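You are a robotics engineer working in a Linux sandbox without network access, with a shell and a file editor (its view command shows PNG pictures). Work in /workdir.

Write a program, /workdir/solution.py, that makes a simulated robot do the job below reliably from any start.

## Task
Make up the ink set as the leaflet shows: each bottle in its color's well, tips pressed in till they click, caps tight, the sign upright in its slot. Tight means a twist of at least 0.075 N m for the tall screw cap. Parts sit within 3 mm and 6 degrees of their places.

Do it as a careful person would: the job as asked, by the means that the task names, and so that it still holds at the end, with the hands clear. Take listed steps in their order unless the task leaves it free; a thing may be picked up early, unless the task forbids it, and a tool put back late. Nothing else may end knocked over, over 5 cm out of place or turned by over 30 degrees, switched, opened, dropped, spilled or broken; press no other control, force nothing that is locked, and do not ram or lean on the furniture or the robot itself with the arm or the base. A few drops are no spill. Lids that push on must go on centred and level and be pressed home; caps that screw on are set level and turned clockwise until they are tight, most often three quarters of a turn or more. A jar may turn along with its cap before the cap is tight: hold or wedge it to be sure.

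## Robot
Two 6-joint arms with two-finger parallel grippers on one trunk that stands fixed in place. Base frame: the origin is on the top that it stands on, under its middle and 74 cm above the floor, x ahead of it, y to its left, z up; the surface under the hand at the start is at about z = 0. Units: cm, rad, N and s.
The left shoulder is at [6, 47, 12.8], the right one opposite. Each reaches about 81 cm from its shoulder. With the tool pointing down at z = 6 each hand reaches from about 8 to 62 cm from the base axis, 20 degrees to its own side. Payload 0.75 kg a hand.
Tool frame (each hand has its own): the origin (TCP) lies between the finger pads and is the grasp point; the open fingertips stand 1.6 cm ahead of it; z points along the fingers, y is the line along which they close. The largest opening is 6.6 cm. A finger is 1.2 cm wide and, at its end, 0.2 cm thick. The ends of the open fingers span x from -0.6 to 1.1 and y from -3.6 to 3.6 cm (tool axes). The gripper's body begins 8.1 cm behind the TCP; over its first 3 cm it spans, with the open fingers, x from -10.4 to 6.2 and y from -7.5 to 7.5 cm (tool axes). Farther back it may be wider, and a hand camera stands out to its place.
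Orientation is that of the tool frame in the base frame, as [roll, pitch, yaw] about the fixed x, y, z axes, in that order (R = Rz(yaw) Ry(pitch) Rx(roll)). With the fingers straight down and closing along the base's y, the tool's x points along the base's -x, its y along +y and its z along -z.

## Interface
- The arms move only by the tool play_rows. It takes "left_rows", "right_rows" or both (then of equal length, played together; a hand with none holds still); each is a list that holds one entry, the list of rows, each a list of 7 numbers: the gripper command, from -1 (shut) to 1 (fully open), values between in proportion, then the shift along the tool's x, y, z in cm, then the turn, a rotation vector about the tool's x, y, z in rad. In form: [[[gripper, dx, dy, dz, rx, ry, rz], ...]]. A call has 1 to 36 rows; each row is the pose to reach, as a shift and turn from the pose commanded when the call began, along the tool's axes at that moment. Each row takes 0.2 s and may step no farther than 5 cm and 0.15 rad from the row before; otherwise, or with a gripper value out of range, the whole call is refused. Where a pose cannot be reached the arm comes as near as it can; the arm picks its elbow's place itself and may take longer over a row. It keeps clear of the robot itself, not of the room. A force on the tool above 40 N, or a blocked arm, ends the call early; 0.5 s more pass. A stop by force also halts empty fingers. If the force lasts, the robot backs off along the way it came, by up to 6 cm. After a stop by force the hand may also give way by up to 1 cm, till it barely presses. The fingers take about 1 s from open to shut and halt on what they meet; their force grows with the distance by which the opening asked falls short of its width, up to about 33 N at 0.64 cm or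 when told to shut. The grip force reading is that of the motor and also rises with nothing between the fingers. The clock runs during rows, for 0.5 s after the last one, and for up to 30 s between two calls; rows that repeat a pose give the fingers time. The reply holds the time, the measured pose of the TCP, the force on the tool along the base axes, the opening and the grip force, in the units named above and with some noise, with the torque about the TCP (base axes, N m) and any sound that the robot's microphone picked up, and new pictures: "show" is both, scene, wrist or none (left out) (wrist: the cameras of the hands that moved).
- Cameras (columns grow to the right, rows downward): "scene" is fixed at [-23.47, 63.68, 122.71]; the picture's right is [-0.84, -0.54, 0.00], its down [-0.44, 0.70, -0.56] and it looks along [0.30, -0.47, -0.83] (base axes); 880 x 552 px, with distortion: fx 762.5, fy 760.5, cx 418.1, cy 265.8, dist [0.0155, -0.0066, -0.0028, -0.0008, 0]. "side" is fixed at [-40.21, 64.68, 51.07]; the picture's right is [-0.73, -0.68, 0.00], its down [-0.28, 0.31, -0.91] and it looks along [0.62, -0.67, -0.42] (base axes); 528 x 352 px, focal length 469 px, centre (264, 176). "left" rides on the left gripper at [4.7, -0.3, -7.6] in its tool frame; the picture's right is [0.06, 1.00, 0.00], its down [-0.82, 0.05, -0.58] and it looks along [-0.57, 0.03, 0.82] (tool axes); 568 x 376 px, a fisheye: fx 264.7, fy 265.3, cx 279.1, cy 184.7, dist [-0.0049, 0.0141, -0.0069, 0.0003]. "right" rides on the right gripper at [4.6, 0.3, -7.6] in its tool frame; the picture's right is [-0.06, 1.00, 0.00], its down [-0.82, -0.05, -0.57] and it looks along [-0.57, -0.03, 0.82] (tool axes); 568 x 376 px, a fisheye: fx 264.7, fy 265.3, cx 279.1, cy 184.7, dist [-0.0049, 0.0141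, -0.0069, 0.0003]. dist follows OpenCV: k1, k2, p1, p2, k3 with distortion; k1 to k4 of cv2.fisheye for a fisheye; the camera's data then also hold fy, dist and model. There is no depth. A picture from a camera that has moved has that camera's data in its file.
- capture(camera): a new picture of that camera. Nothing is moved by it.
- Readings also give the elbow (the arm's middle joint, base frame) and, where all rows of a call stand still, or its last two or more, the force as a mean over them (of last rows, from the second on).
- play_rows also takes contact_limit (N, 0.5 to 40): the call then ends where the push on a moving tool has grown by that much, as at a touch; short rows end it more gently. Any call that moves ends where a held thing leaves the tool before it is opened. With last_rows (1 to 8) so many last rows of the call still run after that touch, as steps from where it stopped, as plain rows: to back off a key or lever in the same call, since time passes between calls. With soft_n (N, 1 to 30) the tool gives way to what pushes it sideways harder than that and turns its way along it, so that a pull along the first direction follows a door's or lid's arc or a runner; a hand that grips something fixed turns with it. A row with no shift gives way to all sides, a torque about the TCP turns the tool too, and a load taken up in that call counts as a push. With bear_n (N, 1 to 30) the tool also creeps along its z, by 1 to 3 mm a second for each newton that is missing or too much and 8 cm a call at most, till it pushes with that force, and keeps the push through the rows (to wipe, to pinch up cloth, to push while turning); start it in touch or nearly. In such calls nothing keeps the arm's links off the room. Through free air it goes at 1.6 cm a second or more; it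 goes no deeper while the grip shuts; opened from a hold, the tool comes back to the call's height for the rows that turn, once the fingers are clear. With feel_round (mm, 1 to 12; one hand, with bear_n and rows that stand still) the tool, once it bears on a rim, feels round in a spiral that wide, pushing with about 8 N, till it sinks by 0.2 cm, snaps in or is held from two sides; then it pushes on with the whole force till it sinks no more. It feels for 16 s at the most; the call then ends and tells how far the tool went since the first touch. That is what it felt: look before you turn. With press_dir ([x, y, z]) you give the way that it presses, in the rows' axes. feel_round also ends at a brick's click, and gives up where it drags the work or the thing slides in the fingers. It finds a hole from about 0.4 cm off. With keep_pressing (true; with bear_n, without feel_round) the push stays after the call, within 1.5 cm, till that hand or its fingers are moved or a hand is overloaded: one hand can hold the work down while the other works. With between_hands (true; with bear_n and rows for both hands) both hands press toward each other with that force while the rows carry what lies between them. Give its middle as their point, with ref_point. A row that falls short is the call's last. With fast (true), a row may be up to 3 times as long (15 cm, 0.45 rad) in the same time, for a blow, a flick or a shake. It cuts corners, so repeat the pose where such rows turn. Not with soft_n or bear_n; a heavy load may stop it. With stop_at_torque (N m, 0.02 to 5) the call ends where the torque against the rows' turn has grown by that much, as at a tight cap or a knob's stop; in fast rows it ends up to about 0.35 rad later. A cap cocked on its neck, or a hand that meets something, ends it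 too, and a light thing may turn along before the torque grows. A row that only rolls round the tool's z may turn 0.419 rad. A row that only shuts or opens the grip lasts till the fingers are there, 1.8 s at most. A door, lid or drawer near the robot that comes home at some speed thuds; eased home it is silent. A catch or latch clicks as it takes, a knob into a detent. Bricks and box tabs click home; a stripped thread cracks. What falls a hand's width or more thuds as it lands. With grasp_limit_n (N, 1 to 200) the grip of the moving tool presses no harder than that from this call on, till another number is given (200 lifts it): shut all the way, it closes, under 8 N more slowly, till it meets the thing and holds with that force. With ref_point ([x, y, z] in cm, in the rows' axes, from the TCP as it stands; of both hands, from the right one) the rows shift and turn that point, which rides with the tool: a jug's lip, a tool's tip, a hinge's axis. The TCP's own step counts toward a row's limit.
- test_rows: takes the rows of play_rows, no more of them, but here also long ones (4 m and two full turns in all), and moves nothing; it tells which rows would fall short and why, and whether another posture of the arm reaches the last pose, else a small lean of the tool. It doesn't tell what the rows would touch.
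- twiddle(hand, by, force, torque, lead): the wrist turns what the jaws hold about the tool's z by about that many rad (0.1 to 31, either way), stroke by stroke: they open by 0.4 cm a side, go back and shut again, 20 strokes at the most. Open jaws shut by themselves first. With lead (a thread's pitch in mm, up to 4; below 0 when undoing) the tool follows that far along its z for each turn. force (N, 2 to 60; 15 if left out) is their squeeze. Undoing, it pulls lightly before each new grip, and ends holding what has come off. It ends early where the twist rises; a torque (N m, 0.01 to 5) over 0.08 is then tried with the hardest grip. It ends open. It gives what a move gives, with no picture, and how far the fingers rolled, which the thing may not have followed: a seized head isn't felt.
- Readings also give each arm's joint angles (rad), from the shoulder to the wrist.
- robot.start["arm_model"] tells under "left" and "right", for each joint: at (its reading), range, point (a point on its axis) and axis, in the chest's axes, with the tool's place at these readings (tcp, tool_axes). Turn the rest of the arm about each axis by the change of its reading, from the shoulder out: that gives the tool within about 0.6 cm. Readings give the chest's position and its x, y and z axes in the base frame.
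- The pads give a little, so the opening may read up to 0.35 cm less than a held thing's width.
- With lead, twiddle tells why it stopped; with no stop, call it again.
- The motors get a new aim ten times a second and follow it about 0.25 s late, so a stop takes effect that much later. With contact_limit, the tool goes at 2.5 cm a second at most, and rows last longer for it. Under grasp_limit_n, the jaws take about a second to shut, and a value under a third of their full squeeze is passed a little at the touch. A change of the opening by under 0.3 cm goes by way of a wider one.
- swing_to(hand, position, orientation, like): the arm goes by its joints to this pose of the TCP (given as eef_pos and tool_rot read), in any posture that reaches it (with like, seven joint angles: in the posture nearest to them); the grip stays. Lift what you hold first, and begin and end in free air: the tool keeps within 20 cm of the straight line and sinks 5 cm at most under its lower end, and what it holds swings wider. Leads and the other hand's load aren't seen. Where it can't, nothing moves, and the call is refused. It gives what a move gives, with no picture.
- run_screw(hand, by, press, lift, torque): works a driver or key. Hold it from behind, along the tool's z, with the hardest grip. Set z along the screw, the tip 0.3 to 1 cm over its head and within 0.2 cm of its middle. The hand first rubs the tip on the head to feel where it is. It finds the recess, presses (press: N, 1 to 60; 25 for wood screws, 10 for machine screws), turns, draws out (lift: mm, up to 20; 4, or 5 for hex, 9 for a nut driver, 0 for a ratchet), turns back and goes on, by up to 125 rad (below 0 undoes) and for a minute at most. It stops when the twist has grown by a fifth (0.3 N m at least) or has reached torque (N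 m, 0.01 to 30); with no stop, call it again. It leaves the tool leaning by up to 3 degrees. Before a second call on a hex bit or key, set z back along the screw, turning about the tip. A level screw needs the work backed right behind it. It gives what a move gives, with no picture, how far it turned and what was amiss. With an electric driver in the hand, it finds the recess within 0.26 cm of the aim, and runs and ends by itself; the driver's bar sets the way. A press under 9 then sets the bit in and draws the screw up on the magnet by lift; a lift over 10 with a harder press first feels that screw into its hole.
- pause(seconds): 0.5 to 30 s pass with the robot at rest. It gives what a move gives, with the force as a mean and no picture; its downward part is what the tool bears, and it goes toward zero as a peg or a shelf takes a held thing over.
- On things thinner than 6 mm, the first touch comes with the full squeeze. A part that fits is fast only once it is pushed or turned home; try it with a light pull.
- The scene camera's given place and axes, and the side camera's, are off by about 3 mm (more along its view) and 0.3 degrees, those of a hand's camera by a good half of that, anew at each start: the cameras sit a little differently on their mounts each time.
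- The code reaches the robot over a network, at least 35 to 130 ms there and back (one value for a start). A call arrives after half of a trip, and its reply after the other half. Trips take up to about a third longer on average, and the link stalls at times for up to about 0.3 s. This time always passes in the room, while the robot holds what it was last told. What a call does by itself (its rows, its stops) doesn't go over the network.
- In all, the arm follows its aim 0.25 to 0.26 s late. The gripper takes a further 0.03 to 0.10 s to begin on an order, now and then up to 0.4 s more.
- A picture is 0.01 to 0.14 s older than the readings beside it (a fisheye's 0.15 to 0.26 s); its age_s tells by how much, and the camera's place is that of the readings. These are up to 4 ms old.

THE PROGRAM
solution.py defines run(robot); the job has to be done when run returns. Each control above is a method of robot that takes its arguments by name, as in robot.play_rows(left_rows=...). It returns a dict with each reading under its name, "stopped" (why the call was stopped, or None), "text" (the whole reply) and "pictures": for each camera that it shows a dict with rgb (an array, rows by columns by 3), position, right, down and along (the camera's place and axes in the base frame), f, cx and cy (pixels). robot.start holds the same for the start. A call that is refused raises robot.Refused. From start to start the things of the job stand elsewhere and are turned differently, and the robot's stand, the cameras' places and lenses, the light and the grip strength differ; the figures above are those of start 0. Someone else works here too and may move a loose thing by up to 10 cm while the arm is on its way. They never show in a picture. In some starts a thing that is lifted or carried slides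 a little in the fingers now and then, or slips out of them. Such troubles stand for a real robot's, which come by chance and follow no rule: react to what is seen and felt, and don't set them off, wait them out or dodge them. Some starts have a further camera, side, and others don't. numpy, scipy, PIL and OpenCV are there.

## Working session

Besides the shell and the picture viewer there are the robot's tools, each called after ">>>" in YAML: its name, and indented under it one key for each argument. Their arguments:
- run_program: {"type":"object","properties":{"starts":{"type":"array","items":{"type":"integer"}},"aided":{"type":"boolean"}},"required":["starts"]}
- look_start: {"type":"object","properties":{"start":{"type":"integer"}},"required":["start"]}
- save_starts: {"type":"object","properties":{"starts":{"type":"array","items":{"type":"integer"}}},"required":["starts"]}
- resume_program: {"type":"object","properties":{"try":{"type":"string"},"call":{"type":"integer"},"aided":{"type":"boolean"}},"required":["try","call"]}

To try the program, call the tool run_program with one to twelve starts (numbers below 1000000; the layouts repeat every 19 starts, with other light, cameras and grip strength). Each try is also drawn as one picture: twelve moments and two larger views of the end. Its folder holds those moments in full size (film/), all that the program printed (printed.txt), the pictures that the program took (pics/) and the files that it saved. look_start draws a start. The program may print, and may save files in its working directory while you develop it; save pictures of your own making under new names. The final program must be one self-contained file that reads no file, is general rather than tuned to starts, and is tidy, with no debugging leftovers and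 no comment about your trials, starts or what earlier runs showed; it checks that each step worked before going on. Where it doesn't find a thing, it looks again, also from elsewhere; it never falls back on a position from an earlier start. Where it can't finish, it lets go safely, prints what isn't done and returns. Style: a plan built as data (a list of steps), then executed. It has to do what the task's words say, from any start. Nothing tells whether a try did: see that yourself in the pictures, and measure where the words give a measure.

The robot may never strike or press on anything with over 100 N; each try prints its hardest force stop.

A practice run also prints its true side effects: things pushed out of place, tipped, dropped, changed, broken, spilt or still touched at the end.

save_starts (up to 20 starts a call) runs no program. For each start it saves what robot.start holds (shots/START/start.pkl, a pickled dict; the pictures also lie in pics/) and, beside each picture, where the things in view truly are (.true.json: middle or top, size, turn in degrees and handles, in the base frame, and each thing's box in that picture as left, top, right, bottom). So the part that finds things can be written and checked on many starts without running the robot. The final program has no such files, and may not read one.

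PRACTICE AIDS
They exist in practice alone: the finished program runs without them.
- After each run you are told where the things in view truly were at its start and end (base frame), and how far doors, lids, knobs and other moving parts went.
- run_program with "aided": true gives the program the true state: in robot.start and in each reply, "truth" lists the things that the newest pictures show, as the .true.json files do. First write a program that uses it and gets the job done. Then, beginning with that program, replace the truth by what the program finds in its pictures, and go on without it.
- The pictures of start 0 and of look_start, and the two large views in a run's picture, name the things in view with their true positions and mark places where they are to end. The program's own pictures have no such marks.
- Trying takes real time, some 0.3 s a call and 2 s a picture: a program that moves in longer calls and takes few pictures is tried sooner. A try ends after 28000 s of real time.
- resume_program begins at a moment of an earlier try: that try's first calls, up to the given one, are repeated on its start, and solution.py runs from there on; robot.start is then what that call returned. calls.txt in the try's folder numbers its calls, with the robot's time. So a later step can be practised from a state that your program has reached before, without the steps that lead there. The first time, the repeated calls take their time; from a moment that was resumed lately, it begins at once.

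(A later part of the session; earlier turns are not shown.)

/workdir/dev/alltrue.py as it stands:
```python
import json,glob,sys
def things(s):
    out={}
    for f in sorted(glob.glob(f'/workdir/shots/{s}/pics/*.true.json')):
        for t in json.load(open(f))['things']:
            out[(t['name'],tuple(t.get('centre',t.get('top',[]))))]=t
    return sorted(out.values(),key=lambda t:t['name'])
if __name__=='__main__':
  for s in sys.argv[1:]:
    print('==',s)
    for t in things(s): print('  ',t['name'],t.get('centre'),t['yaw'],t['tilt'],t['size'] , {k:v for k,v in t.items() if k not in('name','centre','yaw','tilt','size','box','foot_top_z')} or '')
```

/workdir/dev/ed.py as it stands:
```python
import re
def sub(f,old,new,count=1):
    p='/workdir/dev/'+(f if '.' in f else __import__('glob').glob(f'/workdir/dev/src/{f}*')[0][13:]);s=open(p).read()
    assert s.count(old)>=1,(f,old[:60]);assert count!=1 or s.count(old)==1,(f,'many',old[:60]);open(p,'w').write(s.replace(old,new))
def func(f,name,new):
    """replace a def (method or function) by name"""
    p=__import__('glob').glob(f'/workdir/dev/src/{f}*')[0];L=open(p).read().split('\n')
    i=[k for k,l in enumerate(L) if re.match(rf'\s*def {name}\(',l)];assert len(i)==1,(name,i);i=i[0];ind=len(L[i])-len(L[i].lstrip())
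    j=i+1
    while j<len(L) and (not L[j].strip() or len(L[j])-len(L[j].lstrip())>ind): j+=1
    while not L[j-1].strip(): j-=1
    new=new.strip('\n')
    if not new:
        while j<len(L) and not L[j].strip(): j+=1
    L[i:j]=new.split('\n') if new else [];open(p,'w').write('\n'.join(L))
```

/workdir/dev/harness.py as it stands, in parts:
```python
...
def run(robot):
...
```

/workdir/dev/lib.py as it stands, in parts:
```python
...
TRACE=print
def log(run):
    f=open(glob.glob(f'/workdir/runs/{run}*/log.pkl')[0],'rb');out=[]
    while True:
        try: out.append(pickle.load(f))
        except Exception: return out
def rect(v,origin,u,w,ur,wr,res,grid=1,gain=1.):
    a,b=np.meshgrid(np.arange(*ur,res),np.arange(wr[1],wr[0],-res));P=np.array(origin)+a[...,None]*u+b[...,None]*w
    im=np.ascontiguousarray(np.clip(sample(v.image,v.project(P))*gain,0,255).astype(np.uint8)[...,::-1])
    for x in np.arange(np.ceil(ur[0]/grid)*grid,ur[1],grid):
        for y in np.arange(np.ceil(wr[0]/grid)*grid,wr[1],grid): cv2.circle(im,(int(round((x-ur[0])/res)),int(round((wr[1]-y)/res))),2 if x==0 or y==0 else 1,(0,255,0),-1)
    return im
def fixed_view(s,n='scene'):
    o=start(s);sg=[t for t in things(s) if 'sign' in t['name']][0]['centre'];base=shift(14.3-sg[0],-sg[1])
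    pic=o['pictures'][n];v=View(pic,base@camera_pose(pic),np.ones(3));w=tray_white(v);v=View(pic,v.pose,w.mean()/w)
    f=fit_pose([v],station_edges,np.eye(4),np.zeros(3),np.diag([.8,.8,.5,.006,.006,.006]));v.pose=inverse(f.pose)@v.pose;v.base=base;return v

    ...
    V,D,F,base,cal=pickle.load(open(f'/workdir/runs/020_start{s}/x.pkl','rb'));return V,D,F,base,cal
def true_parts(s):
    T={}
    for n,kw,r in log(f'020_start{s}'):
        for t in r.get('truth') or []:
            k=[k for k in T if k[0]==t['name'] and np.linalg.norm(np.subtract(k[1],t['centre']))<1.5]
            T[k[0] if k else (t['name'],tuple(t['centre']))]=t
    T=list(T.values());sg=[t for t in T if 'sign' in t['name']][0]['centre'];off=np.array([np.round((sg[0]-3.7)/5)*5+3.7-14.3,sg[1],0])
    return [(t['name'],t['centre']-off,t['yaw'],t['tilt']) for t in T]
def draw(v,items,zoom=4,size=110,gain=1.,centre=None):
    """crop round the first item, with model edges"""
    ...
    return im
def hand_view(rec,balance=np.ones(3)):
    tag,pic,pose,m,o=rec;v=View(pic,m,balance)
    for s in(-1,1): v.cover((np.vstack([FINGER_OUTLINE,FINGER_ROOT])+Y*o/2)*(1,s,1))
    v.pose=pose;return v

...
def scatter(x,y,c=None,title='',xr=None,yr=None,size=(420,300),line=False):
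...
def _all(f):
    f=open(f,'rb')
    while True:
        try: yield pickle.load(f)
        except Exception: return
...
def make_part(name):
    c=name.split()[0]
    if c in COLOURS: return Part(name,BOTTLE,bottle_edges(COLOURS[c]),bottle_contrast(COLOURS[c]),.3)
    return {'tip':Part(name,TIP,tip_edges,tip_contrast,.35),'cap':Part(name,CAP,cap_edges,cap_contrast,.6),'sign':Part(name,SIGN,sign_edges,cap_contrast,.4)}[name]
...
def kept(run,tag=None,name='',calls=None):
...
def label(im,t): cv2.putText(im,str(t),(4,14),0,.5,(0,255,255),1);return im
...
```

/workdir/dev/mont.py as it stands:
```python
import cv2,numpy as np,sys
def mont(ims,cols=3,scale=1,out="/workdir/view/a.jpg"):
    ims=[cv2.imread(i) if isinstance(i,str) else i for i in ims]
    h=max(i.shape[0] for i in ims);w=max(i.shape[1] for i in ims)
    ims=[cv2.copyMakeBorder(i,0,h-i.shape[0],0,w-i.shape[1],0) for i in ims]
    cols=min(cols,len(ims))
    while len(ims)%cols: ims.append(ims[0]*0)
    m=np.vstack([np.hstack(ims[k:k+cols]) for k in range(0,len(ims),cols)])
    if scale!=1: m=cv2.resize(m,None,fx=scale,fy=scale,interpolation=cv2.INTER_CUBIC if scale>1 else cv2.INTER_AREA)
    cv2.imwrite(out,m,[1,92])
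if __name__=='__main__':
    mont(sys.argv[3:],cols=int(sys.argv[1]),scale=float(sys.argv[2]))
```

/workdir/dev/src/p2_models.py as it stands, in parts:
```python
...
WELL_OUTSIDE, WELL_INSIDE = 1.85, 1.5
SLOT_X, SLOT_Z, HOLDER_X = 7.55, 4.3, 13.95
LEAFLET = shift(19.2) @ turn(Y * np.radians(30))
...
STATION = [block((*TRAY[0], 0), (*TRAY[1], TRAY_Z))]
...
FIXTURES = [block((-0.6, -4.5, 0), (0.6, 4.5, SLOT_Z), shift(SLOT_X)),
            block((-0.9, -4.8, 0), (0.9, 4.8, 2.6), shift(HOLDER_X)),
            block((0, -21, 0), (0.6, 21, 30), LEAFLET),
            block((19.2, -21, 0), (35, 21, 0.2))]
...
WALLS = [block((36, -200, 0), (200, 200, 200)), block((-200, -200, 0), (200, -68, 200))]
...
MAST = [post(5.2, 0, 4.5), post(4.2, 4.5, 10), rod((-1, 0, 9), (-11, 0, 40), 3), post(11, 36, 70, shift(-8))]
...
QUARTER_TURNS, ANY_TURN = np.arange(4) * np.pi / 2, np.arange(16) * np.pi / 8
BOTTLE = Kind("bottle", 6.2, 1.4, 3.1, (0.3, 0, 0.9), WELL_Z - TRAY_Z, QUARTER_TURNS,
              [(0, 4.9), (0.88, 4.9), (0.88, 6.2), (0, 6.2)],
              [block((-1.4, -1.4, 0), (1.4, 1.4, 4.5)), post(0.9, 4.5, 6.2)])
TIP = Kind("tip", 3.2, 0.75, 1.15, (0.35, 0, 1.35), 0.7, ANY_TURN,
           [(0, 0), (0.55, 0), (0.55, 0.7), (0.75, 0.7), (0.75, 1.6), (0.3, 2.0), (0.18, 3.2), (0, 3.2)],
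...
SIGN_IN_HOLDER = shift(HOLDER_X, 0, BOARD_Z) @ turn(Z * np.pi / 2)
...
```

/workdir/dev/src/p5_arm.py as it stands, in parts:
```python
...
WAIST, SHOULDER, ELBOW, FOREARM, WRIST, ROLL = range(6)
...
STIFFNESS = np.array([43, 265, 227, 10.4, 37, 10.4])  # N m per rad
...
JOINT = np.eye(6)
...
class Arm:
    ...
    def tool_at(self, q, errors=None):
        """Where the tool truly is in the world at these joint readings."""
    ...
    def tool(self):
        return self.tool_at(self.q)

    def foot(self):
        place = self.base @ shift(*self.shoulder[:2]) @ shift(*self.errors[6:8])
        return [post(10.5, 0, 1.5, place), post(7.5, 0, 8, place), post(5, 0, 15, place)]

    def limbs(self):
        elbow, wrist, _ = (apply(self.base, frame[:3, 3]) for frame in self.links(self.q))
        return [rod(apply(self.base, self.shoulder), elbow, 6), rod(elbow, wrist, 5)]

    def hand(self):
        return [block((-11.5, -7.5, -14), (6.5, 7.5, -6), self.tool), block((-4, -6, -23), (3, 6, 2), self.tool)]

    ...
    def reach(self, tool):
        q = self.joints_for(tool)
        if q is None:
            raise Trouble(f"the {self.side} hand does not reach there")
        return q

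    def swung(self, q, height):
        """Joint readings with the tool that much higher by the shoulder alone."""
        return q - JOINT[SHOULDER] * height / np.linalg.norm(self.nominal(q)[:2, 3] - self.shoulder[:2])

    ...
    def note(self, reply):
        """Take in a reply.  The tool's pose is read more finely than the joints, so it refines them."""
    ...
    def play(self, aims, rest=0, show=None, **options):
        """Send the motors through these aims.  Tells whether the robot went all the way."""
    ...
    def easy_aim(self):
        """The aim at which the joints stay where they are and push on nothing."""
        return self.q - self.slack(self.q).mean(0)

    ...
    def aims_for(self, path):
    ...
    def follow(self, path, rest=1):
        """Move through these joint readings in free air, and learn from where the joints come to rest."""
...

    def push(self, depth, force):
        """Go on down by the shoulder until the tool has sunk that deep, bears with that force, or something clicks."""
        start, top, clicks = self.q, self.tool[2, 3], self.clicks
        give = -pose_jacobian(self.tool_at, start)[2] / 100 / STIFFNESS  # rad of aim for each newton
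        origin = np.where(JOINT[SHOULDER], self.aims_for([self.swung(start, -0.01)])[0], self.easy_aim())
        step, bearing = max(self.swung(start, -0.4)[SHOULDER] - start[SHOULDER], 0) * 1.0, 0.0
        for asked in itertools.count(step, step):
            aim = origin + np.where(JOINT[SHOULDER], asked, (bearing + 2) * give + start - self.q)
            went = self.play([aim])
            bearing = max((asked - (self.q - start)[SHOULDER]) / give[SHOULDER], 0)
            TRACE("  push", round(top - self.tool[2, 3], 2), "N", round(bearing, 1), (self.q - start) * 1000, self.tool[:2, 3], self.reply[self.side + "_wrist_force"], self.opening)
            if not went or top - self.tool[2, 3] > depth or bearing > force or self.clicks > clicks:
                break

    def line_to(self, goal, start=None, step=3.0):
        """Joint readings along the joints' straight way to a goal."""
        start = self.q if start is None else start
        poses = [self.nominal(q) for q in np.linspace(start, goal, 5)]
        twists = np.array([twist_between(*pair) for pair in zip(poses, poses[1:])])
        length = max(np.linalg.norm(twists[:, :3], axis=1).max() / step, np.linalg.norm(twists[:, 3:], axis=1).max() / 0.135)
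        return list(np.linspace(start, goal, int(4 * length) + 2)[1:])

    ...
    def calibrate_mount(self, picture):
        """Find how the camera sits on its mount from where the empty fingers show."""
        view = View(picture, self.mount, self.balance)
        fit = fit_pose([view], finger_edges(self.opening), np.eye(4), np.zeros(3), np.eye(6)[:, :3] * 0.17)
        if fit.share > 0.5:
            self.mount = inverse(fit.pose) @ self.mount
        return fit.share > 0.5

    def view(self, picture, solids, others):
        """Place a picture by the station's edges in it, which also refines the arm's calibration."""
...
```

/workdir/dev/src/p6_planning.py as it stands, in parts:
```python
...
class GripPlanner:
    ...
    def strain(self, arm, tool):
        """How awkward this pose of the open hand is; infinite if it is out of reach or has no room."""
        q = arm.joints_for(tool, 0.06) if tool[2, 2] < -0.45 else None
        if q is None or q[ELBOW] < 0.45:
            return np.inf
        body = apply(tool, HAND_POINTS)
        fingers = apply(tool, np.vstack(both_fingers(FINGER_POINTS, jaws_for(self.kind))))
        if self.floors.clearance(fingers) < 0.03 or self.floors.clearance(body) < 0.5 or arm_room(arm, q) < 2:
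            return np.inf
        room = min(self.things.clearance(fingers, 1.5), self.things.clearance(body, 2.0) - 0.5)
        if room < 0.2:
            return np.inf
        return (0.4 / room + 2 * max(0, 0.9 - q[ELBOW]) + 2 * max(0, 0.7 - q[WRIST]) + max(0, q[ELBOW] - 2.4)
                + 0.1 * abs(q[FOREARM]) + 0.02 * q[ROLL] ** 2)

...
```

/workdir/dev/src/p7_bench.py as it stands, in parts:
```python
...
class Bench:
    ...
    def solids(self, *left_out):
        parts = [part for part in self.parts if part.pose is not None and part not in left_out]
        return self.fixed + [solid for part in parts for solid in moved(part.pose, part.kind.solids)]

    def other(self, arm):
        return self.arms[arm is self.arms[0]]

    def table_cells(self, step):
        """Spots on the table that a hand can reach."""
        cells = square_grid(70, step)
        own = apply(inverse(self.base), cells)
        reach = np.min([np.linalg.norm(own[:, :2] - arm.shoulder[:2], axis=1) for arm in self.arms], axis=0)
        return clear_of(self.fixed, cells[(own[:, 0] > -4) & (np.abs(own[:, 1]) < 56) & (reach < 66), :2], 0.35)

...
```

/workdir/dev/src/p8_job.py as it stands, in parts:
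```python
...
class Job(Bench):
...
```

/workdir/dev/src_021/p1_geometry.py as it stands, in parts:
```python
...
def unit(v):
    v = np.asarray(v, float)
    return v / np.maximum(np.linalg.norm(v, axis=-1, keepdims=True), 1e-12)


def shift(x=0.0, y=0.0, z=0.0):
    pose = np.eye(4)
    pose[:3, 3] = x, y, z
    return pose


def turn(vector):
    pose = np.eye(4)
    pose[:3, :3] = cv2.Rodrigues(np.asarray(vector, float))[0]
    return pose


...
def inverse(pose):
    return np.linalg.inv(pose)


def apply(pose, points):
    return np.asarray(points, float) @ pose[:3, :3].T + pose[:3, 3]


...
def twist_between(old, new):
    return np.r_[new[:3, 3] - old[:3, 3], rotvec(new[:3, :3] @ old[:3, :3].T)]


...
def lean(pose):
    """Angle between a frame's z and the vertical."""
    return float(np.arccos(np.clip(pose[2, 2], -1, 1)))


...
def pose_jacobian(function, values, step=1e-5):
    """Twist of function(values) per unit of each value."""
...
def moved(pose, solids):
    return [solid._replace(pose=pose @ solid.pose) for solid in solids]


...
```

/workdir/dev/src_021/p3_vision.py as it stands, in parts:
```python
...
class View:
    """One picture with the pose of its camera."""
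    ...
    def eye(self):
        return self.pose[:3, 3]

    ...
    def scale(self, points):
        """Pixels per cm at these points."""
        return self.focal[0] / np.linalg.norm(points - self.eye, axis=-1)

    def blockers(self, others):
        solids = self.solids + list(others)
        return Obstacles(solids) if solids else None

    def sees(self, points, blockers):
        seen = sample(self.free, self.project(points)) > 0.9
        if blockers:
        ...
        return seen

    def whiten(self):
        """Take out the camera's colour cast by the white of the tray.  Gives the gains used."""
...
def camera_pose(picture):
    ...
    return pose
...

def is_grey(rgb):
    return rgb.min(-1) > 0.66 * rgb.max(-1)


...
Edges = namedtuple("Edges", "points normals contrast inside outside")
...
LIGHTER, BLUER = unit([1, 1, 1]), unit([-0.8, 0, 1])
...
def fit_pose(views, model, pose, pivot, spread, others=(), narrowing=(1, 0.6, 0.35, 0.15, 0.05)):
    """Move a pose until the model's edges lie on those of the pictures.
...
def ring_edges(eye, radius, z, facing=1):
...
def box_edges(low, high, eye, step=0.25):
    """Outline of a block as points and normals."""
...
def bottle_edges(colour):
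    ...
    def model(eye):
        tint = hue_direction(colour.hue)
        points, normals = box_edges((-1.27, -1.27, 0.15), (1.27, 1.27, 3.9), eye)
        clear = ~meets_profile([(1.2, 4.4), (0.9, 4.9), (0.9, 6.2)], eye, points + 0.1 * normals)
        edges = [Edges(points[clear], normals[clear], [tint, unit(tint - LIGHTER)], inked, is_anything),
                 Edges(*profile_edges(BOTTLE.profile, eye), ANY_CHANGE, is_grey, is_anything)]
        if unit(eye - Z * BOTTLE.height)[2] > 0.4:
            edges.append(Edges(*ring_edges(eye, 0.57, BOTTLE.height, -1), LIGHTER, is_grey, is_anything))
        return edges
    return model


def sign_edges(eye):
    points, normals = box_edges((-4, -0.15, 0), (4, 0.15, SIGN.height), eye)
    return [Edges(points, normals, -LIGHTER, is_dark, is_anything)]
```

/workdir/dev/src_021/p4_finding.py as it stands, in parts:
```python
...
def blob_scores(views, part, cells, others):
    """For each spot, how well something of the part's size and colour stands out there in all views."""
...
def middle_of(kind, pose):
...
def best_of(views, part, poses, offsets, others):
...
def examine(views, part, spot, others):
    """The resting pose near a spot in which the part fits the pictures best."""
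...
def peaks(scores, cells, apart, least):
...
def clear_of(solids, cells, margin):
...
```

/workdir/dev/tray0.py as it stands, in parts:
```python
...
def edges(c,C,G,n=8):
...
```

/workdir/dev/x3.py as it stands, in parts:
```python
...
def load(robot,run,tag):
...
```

View /workdir/view/a.jpg

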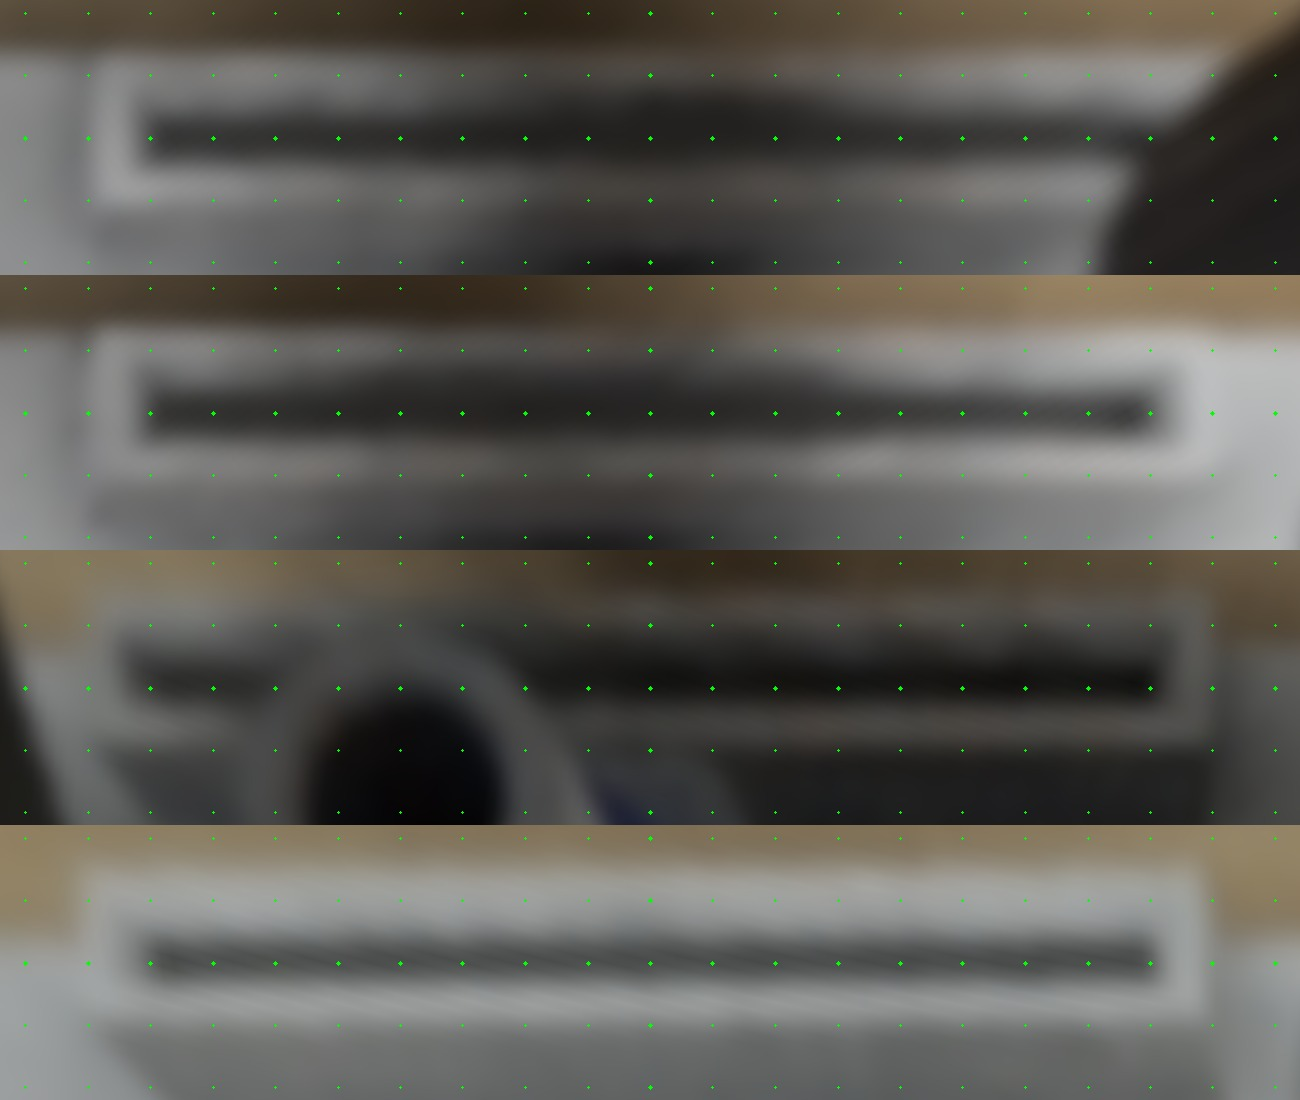

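```bash
cd /workdir/dev; cat > q.py <<'E'
from lib import *
V=[k.views[0] for k in kept('022_start8',None,'sign',(524,636))]
for v in V: print(v.call,v.eye)
mont([rect(v,(14.5,0,z),Y,X,(-5.5,5.5),(-1.5,1.5),.016,.5,1) for v in V for z in (2.2,2.6)],2)
E
python3 q.py; grep -h "LOWERED sign" ../runs/021*/trace.txt
```

```text
524 [ 8.11   0.536 27.6  ]
636 [ 7.513 -8.391 21.064]
[2852 4600s] LOWERED sign 0.98 [0. 0. 0.] [ 2.16  1.6   9.81  0.84 -0.18 -0.44]
[2862 4609s] LOWERED sign -0.08 [0. 0. 0.] [ 3.    1.31 -0.83  0.25 -0.17 -0.93]
[2207 2887s] LOWERED sign -0.01 [0. 0. 0.] [ 1.68 -2.12 -0.12 -0.76 -0.21  0.15]
```

View /workdir/view/a.jpg

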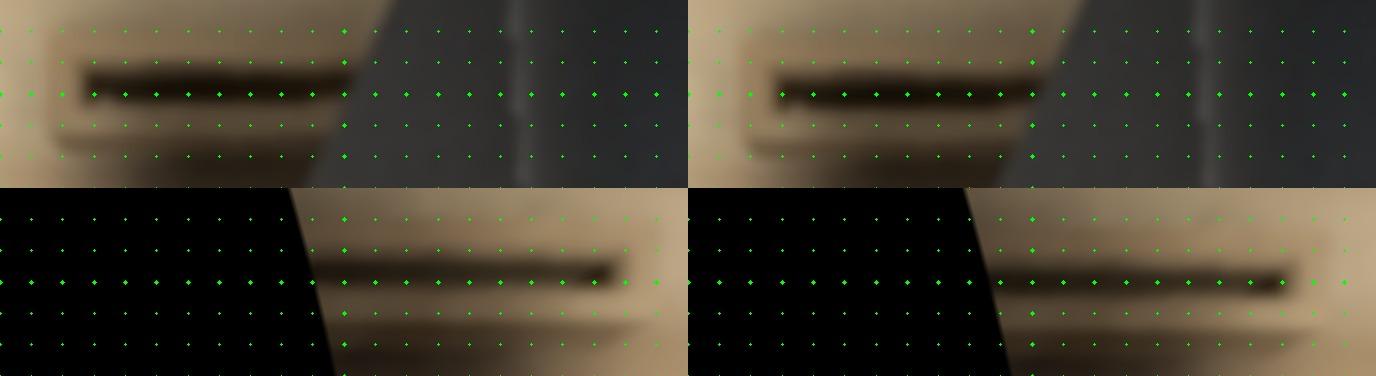

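```bash
cd /workdir/dev; cat > e2.py <<'E'
from ed import *
sub('p2','7.55, 4.3, 13.95','7.55, 4.3, 14.6')
sub('p2','(0.9, 4.8, 2.6)','(0.9, 4.8, 2.4)')
func('p5','settle','''
    def settle(self, goal, point, within, leeway=0.1):
        """Come down to a pose from a little above it, so that this point of the tool is in its place.

        The shoulder lowers it and the hand's joints, which move most finely, line it up.  Friction keeps
        the other joints where they are.
        """
        joints = JOINT[[FOREARM, WRIST, SHOULDER]]
        for attempt in range(12):
            miss = twist_between(self.tool @ shift(*point), goal @ shift(*point))
            slopes = pose_jacobian(lambda q: self.tool_at(q) @ shift(*point), self.q)[:3] @ joints.T
            height, sideways = -miss[2], np.linalg.norm(miss[:3] - slopes[:, 2] * miss[2] / slopes[2, 2])
            astray = sideways > within * (1 + attempt / 12)
            TRACE("  settle", miss * np.repeat([10, 57], 3), round(sideways * 10, 1))
            if attempt < 3 and (sideways > 0.45 or np.linalg.norm(miss[3:]) > 0.04 or height < -2 * leeway):
                self.follow(self.line_to(self.swung(self.reach(goal), max(height, 0.4)), step=0.7))
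            elif astray or height > leeway:
                change = np.linalg.solve(slopes, miss[:3])[:2]
                change *= astray * (np.abs(change) * np.linalg.norm(slopes[:, :2], axis=0) > within / 2)
                drop = min(0.8 * height, max(0.3, 0.45 * height)) * (height > leeway)
                self.follow([self.swung(self.q + change @ joints[:2], -drop)])
            else:
                break
''')
func('p5','push','''
    def push(self, depth, force):
        """Go on down by the shoulder until the tool has sunk that deep, bears with that force, or something clicks."""
        start, top, clicks = self.q, self.tool[2, 3], self.clicks
        give = -pose_jacobian(self.tool_at, start)[2] / 100 / STIFFNESS  # rad of aim for each newton
        origin = np.where(JOINT[SHOULDER], self.aims_for([self.swung(start, -0.01)])[0], self.easy_aim())
        bearing = 0.0
        for down in itertools.count(0.3, 0.4):
            asked = (self.swung(start, -down) - start)[SHOULDER]
            went = self.play([origin + np.where(JOINT[SHOULDER], asked, (bearing + 1) * give + 0.6 * (start - self.q))])
            bearing = max((asked - (self.q - start)[SHOULDER]) / give[SHOULDER], 0)
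            TRACE("  push", round(top - self.tool[2, 3], 2), "N", round(bearing, 1), (self.q - start) * 1000, self.tool[:2, 3], self.reply[self.side + "_wrist_force"], self.opening)
            if not went or top - self.tool[2, 3] > depth or bearing > force or self.clicks > clicks:
                break
''')
sub('p6','2 * max(0, 0.9 - q[ELBOW])','0.6 / (q[ELBOW] - 0.2)')
sub('p2','0.75, 1.15, (0.35','0.75, 1.22, (0.35')
E
python3 e2.py; cat > q.py <<'E'
from lib import *
print({(t['yaw'],t['tilt']) for s in range(19) for t in things(s) if 'sign' in t['name']})
ims=[]
for r in('021_start0','021_start8'):
  for k in list(kept(r,'inhand','bottle'))[::2]: ims.append(label(draw(k.views[0],[(k.part.edges,k.before)],2,190,1.3),k.n))
mont(ims[:12],4)
E
python3 q.py
```

```text
{(-90.0, 3)}
```

View /workdir/view/a.jpg

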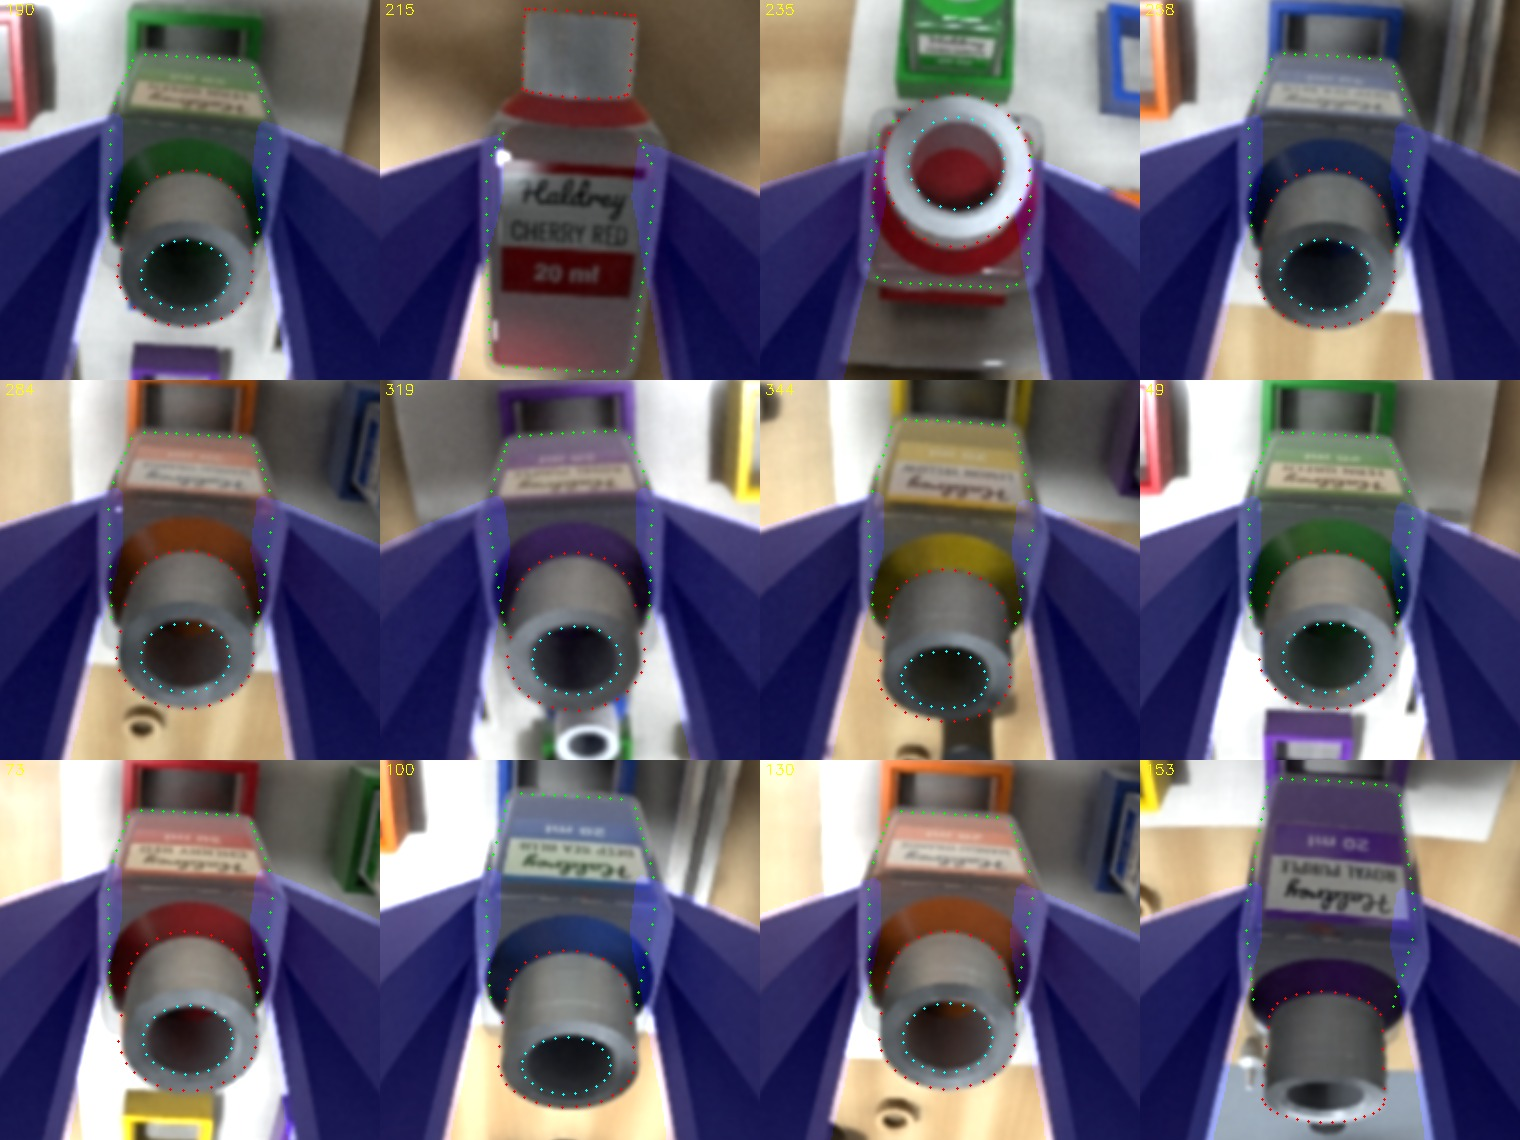

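```bash
cd /workdir/dev; cat > q.py <<'E'
from lib import *
ims=[]
for r,c in(('021_start0',(215,344)),('021_start8',(100,153))):
  for k in kept(r,'inhand','bottle',c):
    v=k.views[0];P=max((k.before@turn(Z*s) for s in QUARTER_TURNS),key=lambda P:apply(inverse(P),v.eye)[0])
    ims.append(rect(v,apply(P,X*1.4),P[:3,1],P[:3,2],(-1.7,1.7),(-.3,4.8),.011,.5,1.3))
mont(ims,4)
E
python3 q.py
```

```text
(no output)
```

View /workdir/view/a.jpg

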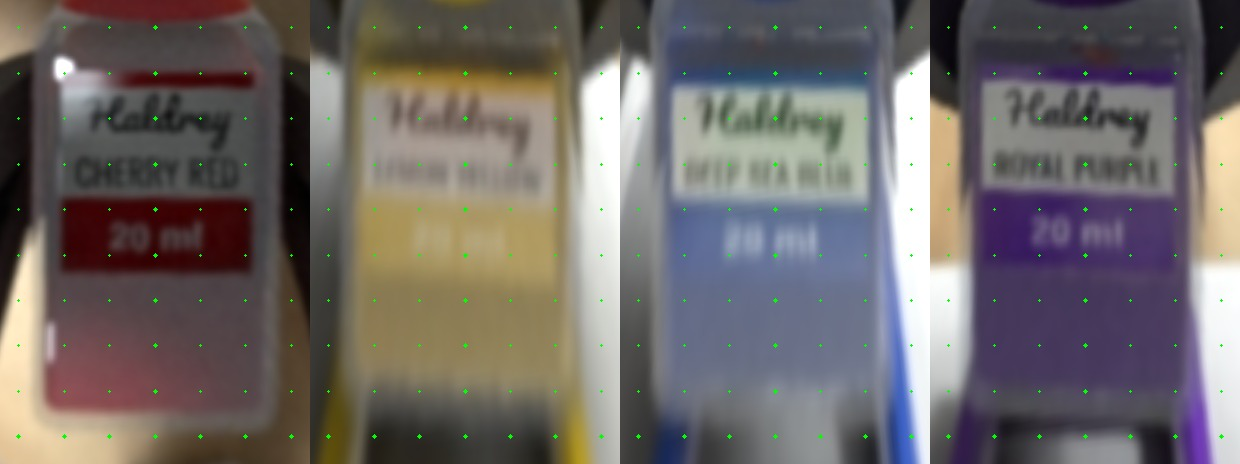

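```bash
cd /workdir/dev; python3 - <<'E'
import re
s=open('lib.py').read()
for n in('fixed_view','survey','true_parts','hand_view','replay'):
    s=re.sub(rf'def {n}\(.*?\n(?=\S)','',s,flags=re.S,count=1)
s+='''
def offset(run):
    s=int(run.split('start')[1])%19
    return np.array([29.4+[0,5,-5,5,5,5,5,-5,5,0,0,-5,5,-5,-5,5,0,-5,0][s],[0,-5,5,5,-5,5,5,0,0,0,5,5,5,5,5,0,5,5,0][s],0])
def quiet():
    global TRACE
    TRACE=lambda *a:None
def loud():
    global TRACE
    TRACE=print
def bench_of(run,upto=10**9):
    """a Bench with the views of a run, and the true parts"""
    quiet();L=_all(f'/workdir/runs/{run}/log.pkl')
    class Rb: start=next(L)[2]
    b=Job(Rb);off=offset(run);b.base=shift(*-off);T=[]
    for a in b.arms: a.base=b.base;a.calibrate_mount(Rb.start['pictures'][a.side])
    b.fixed=STATION+FIXTURES+WALLS+moved(b.base,MAST)+[x for a in b.arms for x in a.foot()];b.sign.pose=SIGN_IN_HOLDER
    for i,(n,kw,r) in enumerate(L):
        if i>=upto: break
        if 'refused' in r: continue
        if 'left_opening' in r:
            for a in b.arms: a.note(r)
        for t in r.get('truth') or []:
            c=t['centre']-off;T=[x for x in T if not(x[0]==t['name'] and np.linalg.norm(x[1]-c)<1.5)]+[(t['name'],c,t['yaw'],t['tilt'])]
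        for name,p in (r.get('pictures') or {}).items():
            if name in('left','right'):
                a=b.arms[name=='right'];o=b.other(a);v=a.view(p,a.limbs()+o.limbs()+o.hand(),b.solids()[len(STATION):])
            elif b.views:
                v=View(p,b.base@camera_pose(p),np.ones(3),[x for a in b.arms for x in a.limbs()+a.hand()]);v.whiten()
                f=fit_pose([v],station_edges,np.eye(4),np.zeros(3),np.diag([.8,.8,.5,.006,.006,.01]),b.solids()[len(STATION):]);v.pose=inverse(f.pose)@v.pose
            else: continue
            v.call=i+1;b.views.append(v)
    return b,[t for t in T if 'sign' not in t[0]]
def part_for(name): return make_part(name.replace('square ','').replace('dropper ','').replace('tall screw ',''))
'''
open('lib.py','w').write(s)
E
grep -E "search" ../runs/021_start0/trace.txt | cut -c1-110| sed -n '1,14p;60,75p'; grep -E "search" ../runs/021_start3/trace.txt | cut -c1-110| sed -n '1,12p;50,54p'; grep -E "search" ../runs/021_start8/trace.txt | cut -c1-110|head -3
```

```text
[35 78s] search ['tip', 'tip'] [-13.09 -13.91   2.81] 2
[37 113s] search ['tip'] [-15.7    7.81   2.81] 1
[39 121s] search ['tip'] [-15.67   7.8    2.81] 1
[42 134s] search ['tip'] [14. 50.  1.] 0
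[44 143s] search ['tip'] [17.21 24.62  0.76] 1
[46 150s] search ['tip'] [ 18. -50.   1.] 0
[49 161s] search ['tip'] [ 30. -26.   1.] 0
[51 168s] search ['tip'] [-28. -32.   1.] 0
[53 178s] search ['tip'] [  6. -50.   1.] 0
[55 186s] search ['tip'] [30. 26.  1.] 0
[58 198s] search ['tip'] [ 2. 52.  1.] 0
[60 207s] search ['tip'] [-28.  34.   1.] 0
[62 219s] search ['tip'] [30. 52.  1.] 0
[64 231s] search ['tip'] [-10.  52.   1.] 0
[1812 2661s] search ['cap'] [-6.   -8.    4.22] 0
[1814 2664s] search ['cap'] [ 8.   -8.    4.22] 0
[1816 2668s] search ['cap'] [ 10.  -14.    2.2] 0
[1818 2676s] search ['cap'] [  0.07 -30.89   2.45] 1
[1820 2680s] search ['cap'] [ -1.05 -32.12   3.29] 1
[1822 2684s] search ['cap'] [-8.  10.   2.2] 0
[1824 2690s] search ['cap'] [-16.  -12.    2.2] 0
[1826 2694s] search ['cap'] [17.24 -0.18  1.24] 1
[1828 2700s] search ['cap'] [17.26 -0.21  1.24] 1
[1830 2703s] search ['cap'] [16.68  7.01  1.25] 1
[1833 2714s] search ['cap'] [16.7   7.01  1.25] 2
[1835 2721s] search ['cap'] [30. 26.  1.] 0
[1837 2729s] search ['cap'] [18.84 12.02  1.24] 1
[1839 2734s] search ['cap'] [ 30. -50.   1.] 0
[1842 2745s] search ['cap'] [-28. -16.   1.] 0
[1844 2755s] search ['cap'] [ 18. -50.   1.] 0
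[35 78s] search ['green bottle', 'purple bottle', 'tip', 'tip', 'tip'] [22.78 33.15  1.42] 7
[37 112s] search ['green bottle', 'purple bottle', 'tip', 'tip', 'tip'] [-15.99 -17.3    2.81] 6
[39 133s] search ['green bottle', 'purple bottle', 'tip', 'tip', 'tip'] [-15.94 -17.23   2.78] 6
[42 158s] search ['green bottle', 'purple bottle', 'tip', 'tip', 'tip'] [22.79 33.12  1.4 ] 5
[45 181s] search ['green bottle', 'purple bottle', 'tip', 'tip', 'tip'] [ 2.26 36.23  1.39] 4
[47 198s] search ['green bottle', 'tip', 'tip', 'tip'] [ 18.61 -27.19   1.6 ] 1
[50 220s] search ['green bottle', 'tip', 'tip'] [ 18.62 -27.22   1.58] 1
[52 232s] search ['green bottle', 'tip', 'tip'] [ 14. -56.   1.] 0
[54 245s] search ['green bottle', 'tip', 'tip'] [-32. -32.   1.] 0
[56 260s] search ['green bottle', 'tip', 'tip'] [10. 46.  1.] 0
[59 277s] search ['green bottle', 'tip', 'tip'] [-32.  28.   1.] 0
[61 292s] search ['green bottle', 'tip', 'tip'] [-12. -56.   1.] 0
[294 1151s] search ['green bottle', 'tip'] [ 18.59 -27.19   1.61] 2
[297 1166s] search ['green bottle', 'tip'] [ 18.59 -27.23   1.6 ] 2
[299 1177s] search ['green bottle'] [21.28 33.42  1.42] 1
[302 1192s] search ['green bottle'] [ 10. -56.   1.] 0
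[305 1202s] search ['green bottle'] [-32. -34.   1.] 0
[35 78s] search ['tip', 'tip'] [  1.18 -24.17   2.79] 3
[780 920s] search ['tip'] [ 3.54 -2.69  3.97] 3
[782 924s] search ['tip'] [ 0.99 -3.48  4.82] 4
```

```bash
cd /workdir/dev; cat > q.py <<'E'
from lib import *
ims=[]
for r,n in(('021_start0',70),('021_start3',70)):
    b,T=bench_of(r,n)
    for name,c,yaw,tilt in T:
        p=part_for(name);s=examine(b.views,p,c[:2],b.solids())
        if s.score<p.sure*1.1 or s.weight<17:
            print(r,name,c,tilt,round(s.score,2),round(s.weight),middle_of(p.kind,s.pose))
            vs=sorted([v for v in b.views if v.sees(c[None],v.blockers(b.solids()))[0]],key=lambda v:-v.scale(c))[:5]
            ims+=[label(draw(v,[(p.edges,s.pose)],2,110,1.3),f'{v.call} {best_of([v],p,[s.pose],np.zeros((1,3)),b.solids()).score:.2f}') for v in vs]+[np.zeros((220,220,3),np.uint8)]*(5-len(vs))
mont(ims,5)
E
python3 q.py
```

```text
021_start0 dropper tip [ 23.  -30.7   0.7] 90 0.3 37 [ 23.125 -30.502   0.758]
021_start0 dropper tip [-13.1 -13.9   2.8] 0 0.37 49 [-13.075 -13.919   2.791]
021_start0 dropper tip [-15.7   7.8   2.8] 0 0.32 50 [-15.66    7.804   2.789]
021_start3 square green bottle [22.9 33.1  1.4] 90 0.31 55 [22.997 33.129  1.33 ]
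021_start3 dropper tip [-16.  -17.3   2.8] 0 0.34 53 [-15.95  -17.239   2.769]
021_start3 dropper tip [ 18.6 -27.2   1.6] 0 0.35 48 [ 18.593 -27.218   1.602]
021_start3 dropper tip [-17.7 -33.7   1.6] 0 0.38 38 [-17.682 -33.706   1.584]
021_start3 dropper tip [-14.1   3.5   2.8] 0 0.37 35 [-14.104   3.511   2.799]
```

View /workdir/view/a.jpg

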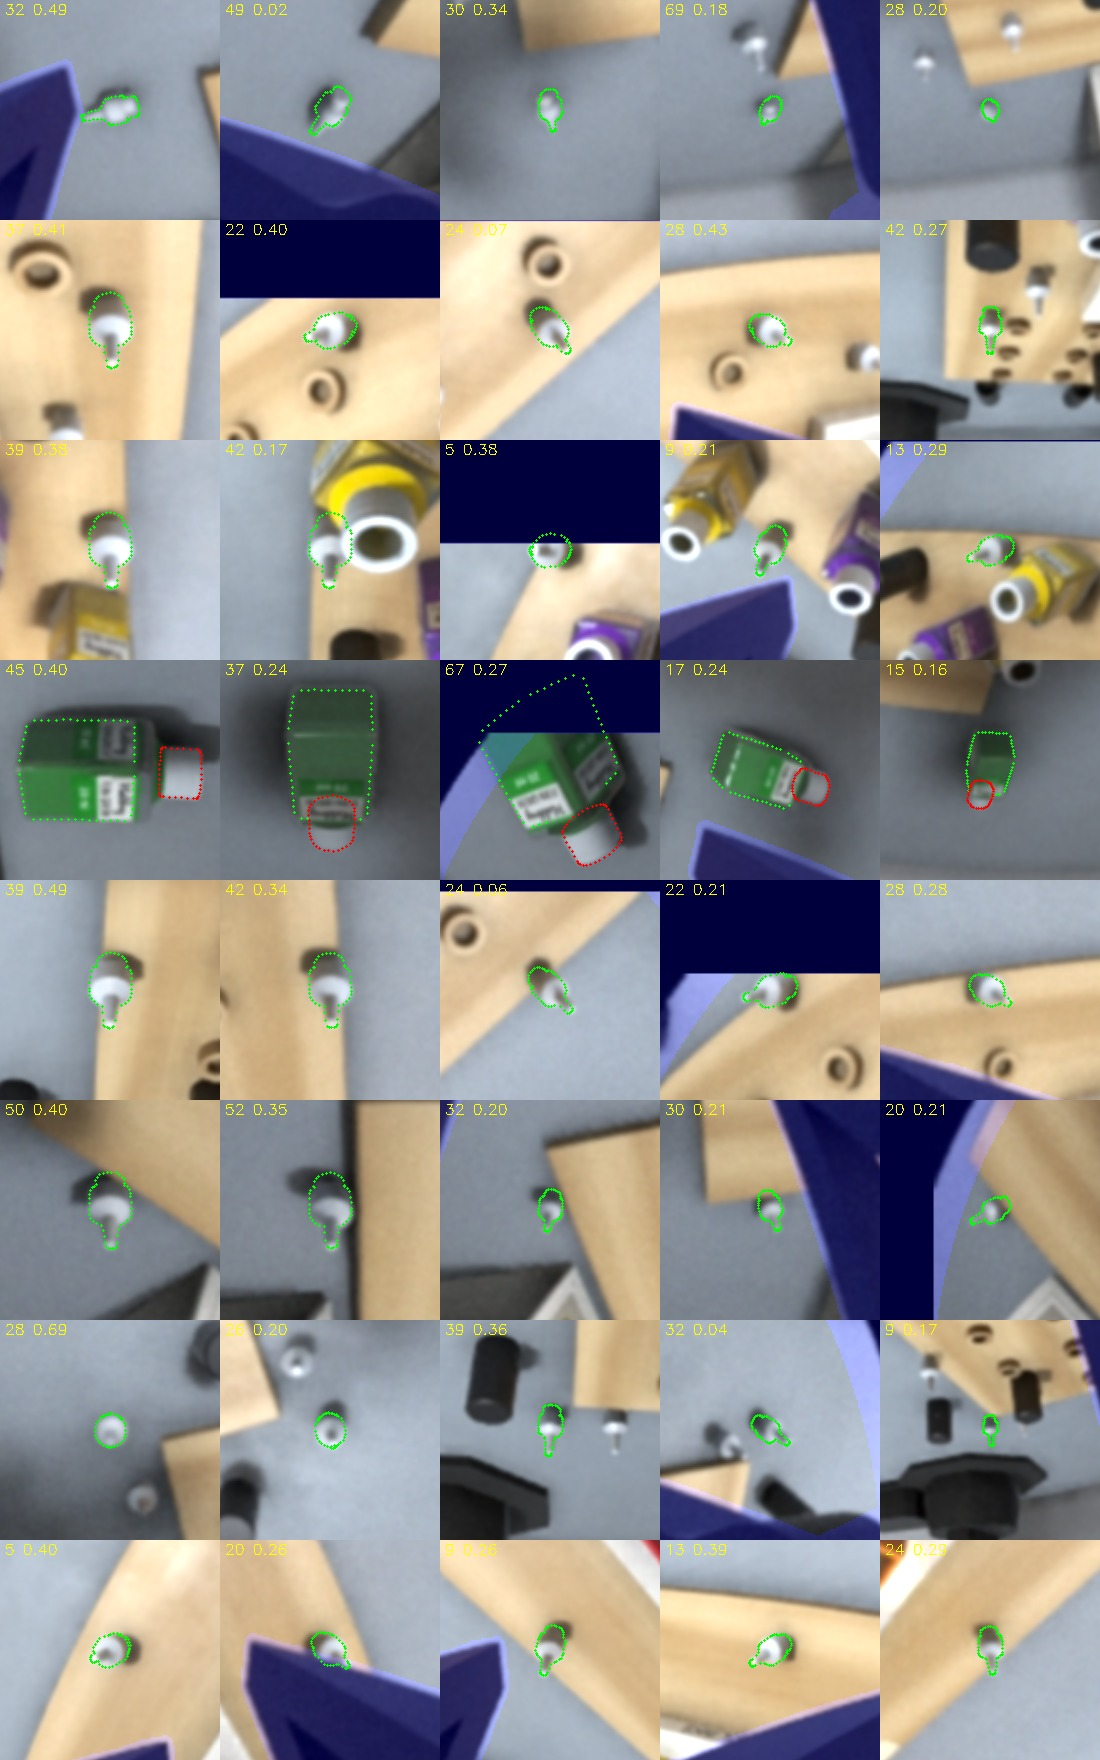

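```bash
cd /workdir/dev; cat > e3.py <<'E'
from ed import *
sub('p3','''def is_grey(rgb):
    return rgb.min(-1) > 0.66 * rgb.max(-1)''','''def is_grey(rgb):
    return rgb.min(-1) > 0.56 * rgb.max(-1)''')
sub('p2','(0.88, 4.9), (0.88, 6.2)','(0.86, 4.9), (0.86, 6.2)')
sub('p3','''            edges.append(Edges(*ring_edges(eye, 0.57, BOTTLE.height, -1), LIGHTER, is_grey, is_anything))
''','''            edges.append(Edges(*ring_edges(eye, 0.57, BOTTLE.height, -1), LIGHTER, is_grey, is_anything))
        for face in (turn(Z * spin) for spin in QUARTER_TURNS):
            own_eye = eye @ face[:3, :3]
            if unit(own_eye - (1.4, 0, 3.2))[0] > 0.25:
                points, normals = box_edges((1.4, -1.07, 2.63), (1.4, 1.07, 3.85), own_eye)
                edges.append(Edges(apply(face, points), apply(face, normals), [LIGHTER, -tint], is_grey, is_anything))
''')
E
python3 e3.py; cat > t3.py <<'E'
from lib import *
cv2.setNumThreads(1)
runs=sorted(x.split('/')[-1] for x in glob.glob('/workdir/runs/02[01]_*'))[int(sys.argv[1])::2];out=[]
for r in runs:
    b,T=bench_of(r,35);t0=time.time()
    for grp in [[p] for p in b.bottles.values()]+[b.caps,b.tips]:
        p=grp[0];others=b.solids();cells=clear_of(others,b.table_cells(.4),.35);todo=list(grp);hit=[]
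        for spot,blob in itertools.islice(peaks(blob_scores(b.views,p,cells,others),cells,2.5,.04),2*len(grp)+2):
            s=examine(b.views,p,spot,others);m=middle_of(p.kind,s.pose)
            d,t=min(((np.linalg.norm(t[1]-m),t) for t in T if p.name in t[0]),key=lambda x:x[0],default=(9,None))
            if d<2.5 and any(t is h for h in hit): continue
            if d<2.5: hit.append(t)
            if d<1 and todo: todo.pop().pose=s.pose
            out.append((r,p.name,blob,s.score,s.weight,d,m,lean(s.pose)>1))
        for t in T:
            if p.name in t[0] and not any(t is h for h in hit): print(r,'missed',t)
    print(r,len(T),round(time.time()-t0))
pickle.dump(out,open(f'cand{sys.argv[1]}.pkl','wb'))
E
cat > t3p.py <<'E'
from lib import *
C=pickle.load(open('cand0.pkl','rb'))+pickle.load(open('cand1.pkl','rb'))
mont([scatter([c[2] for c in C if k in c[1]],[c[3] for c in C if k in c[1]],[(2 if c[7] else 0) if c[5]<.5 else 4 if c[5]<2.5 else 1 for c in C if k in c[1]],k,(0,1),(0,1),(480,440)) for k in('bottle','cap','tip')])
E
export OMP_NUM_THREADS=1 OPENBLAS_NUM_THREADS=1; python3 t3.py 0 & python3 t3.py 1; wait; python3 t3p.py
```

```text
020_start20 15 45
020_start22 missed ('dropper tip', array([-17.7, -33.7,   1.6]), -148.0, 0)
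020_start22 15 43
020_start26 missed ('dropper tip', array([ -5.7, -36.4,   1.6]), 14.0, 0)
020_start26 15 38
020_start29 missed ('dropper tip', array([ -7.7, -36.3,   1.6]), 72.0, 0)
020_start29 15 39
020_start37 15 39
021_start3 missed ('dropper tip', array([-17.7, -33.7,   1.6]), -148.0, 0)
021_start3 15 51
020_start19 15 42
020_start21 15 41
020_start24 15 37
020_start28 15 40
020_start32 missed ('dropper tip', array([-16. ,   5.9,   2.8]), 21.0, 0)
020_start32 15 38
021_start0 15 50
021_start8 15 44
```

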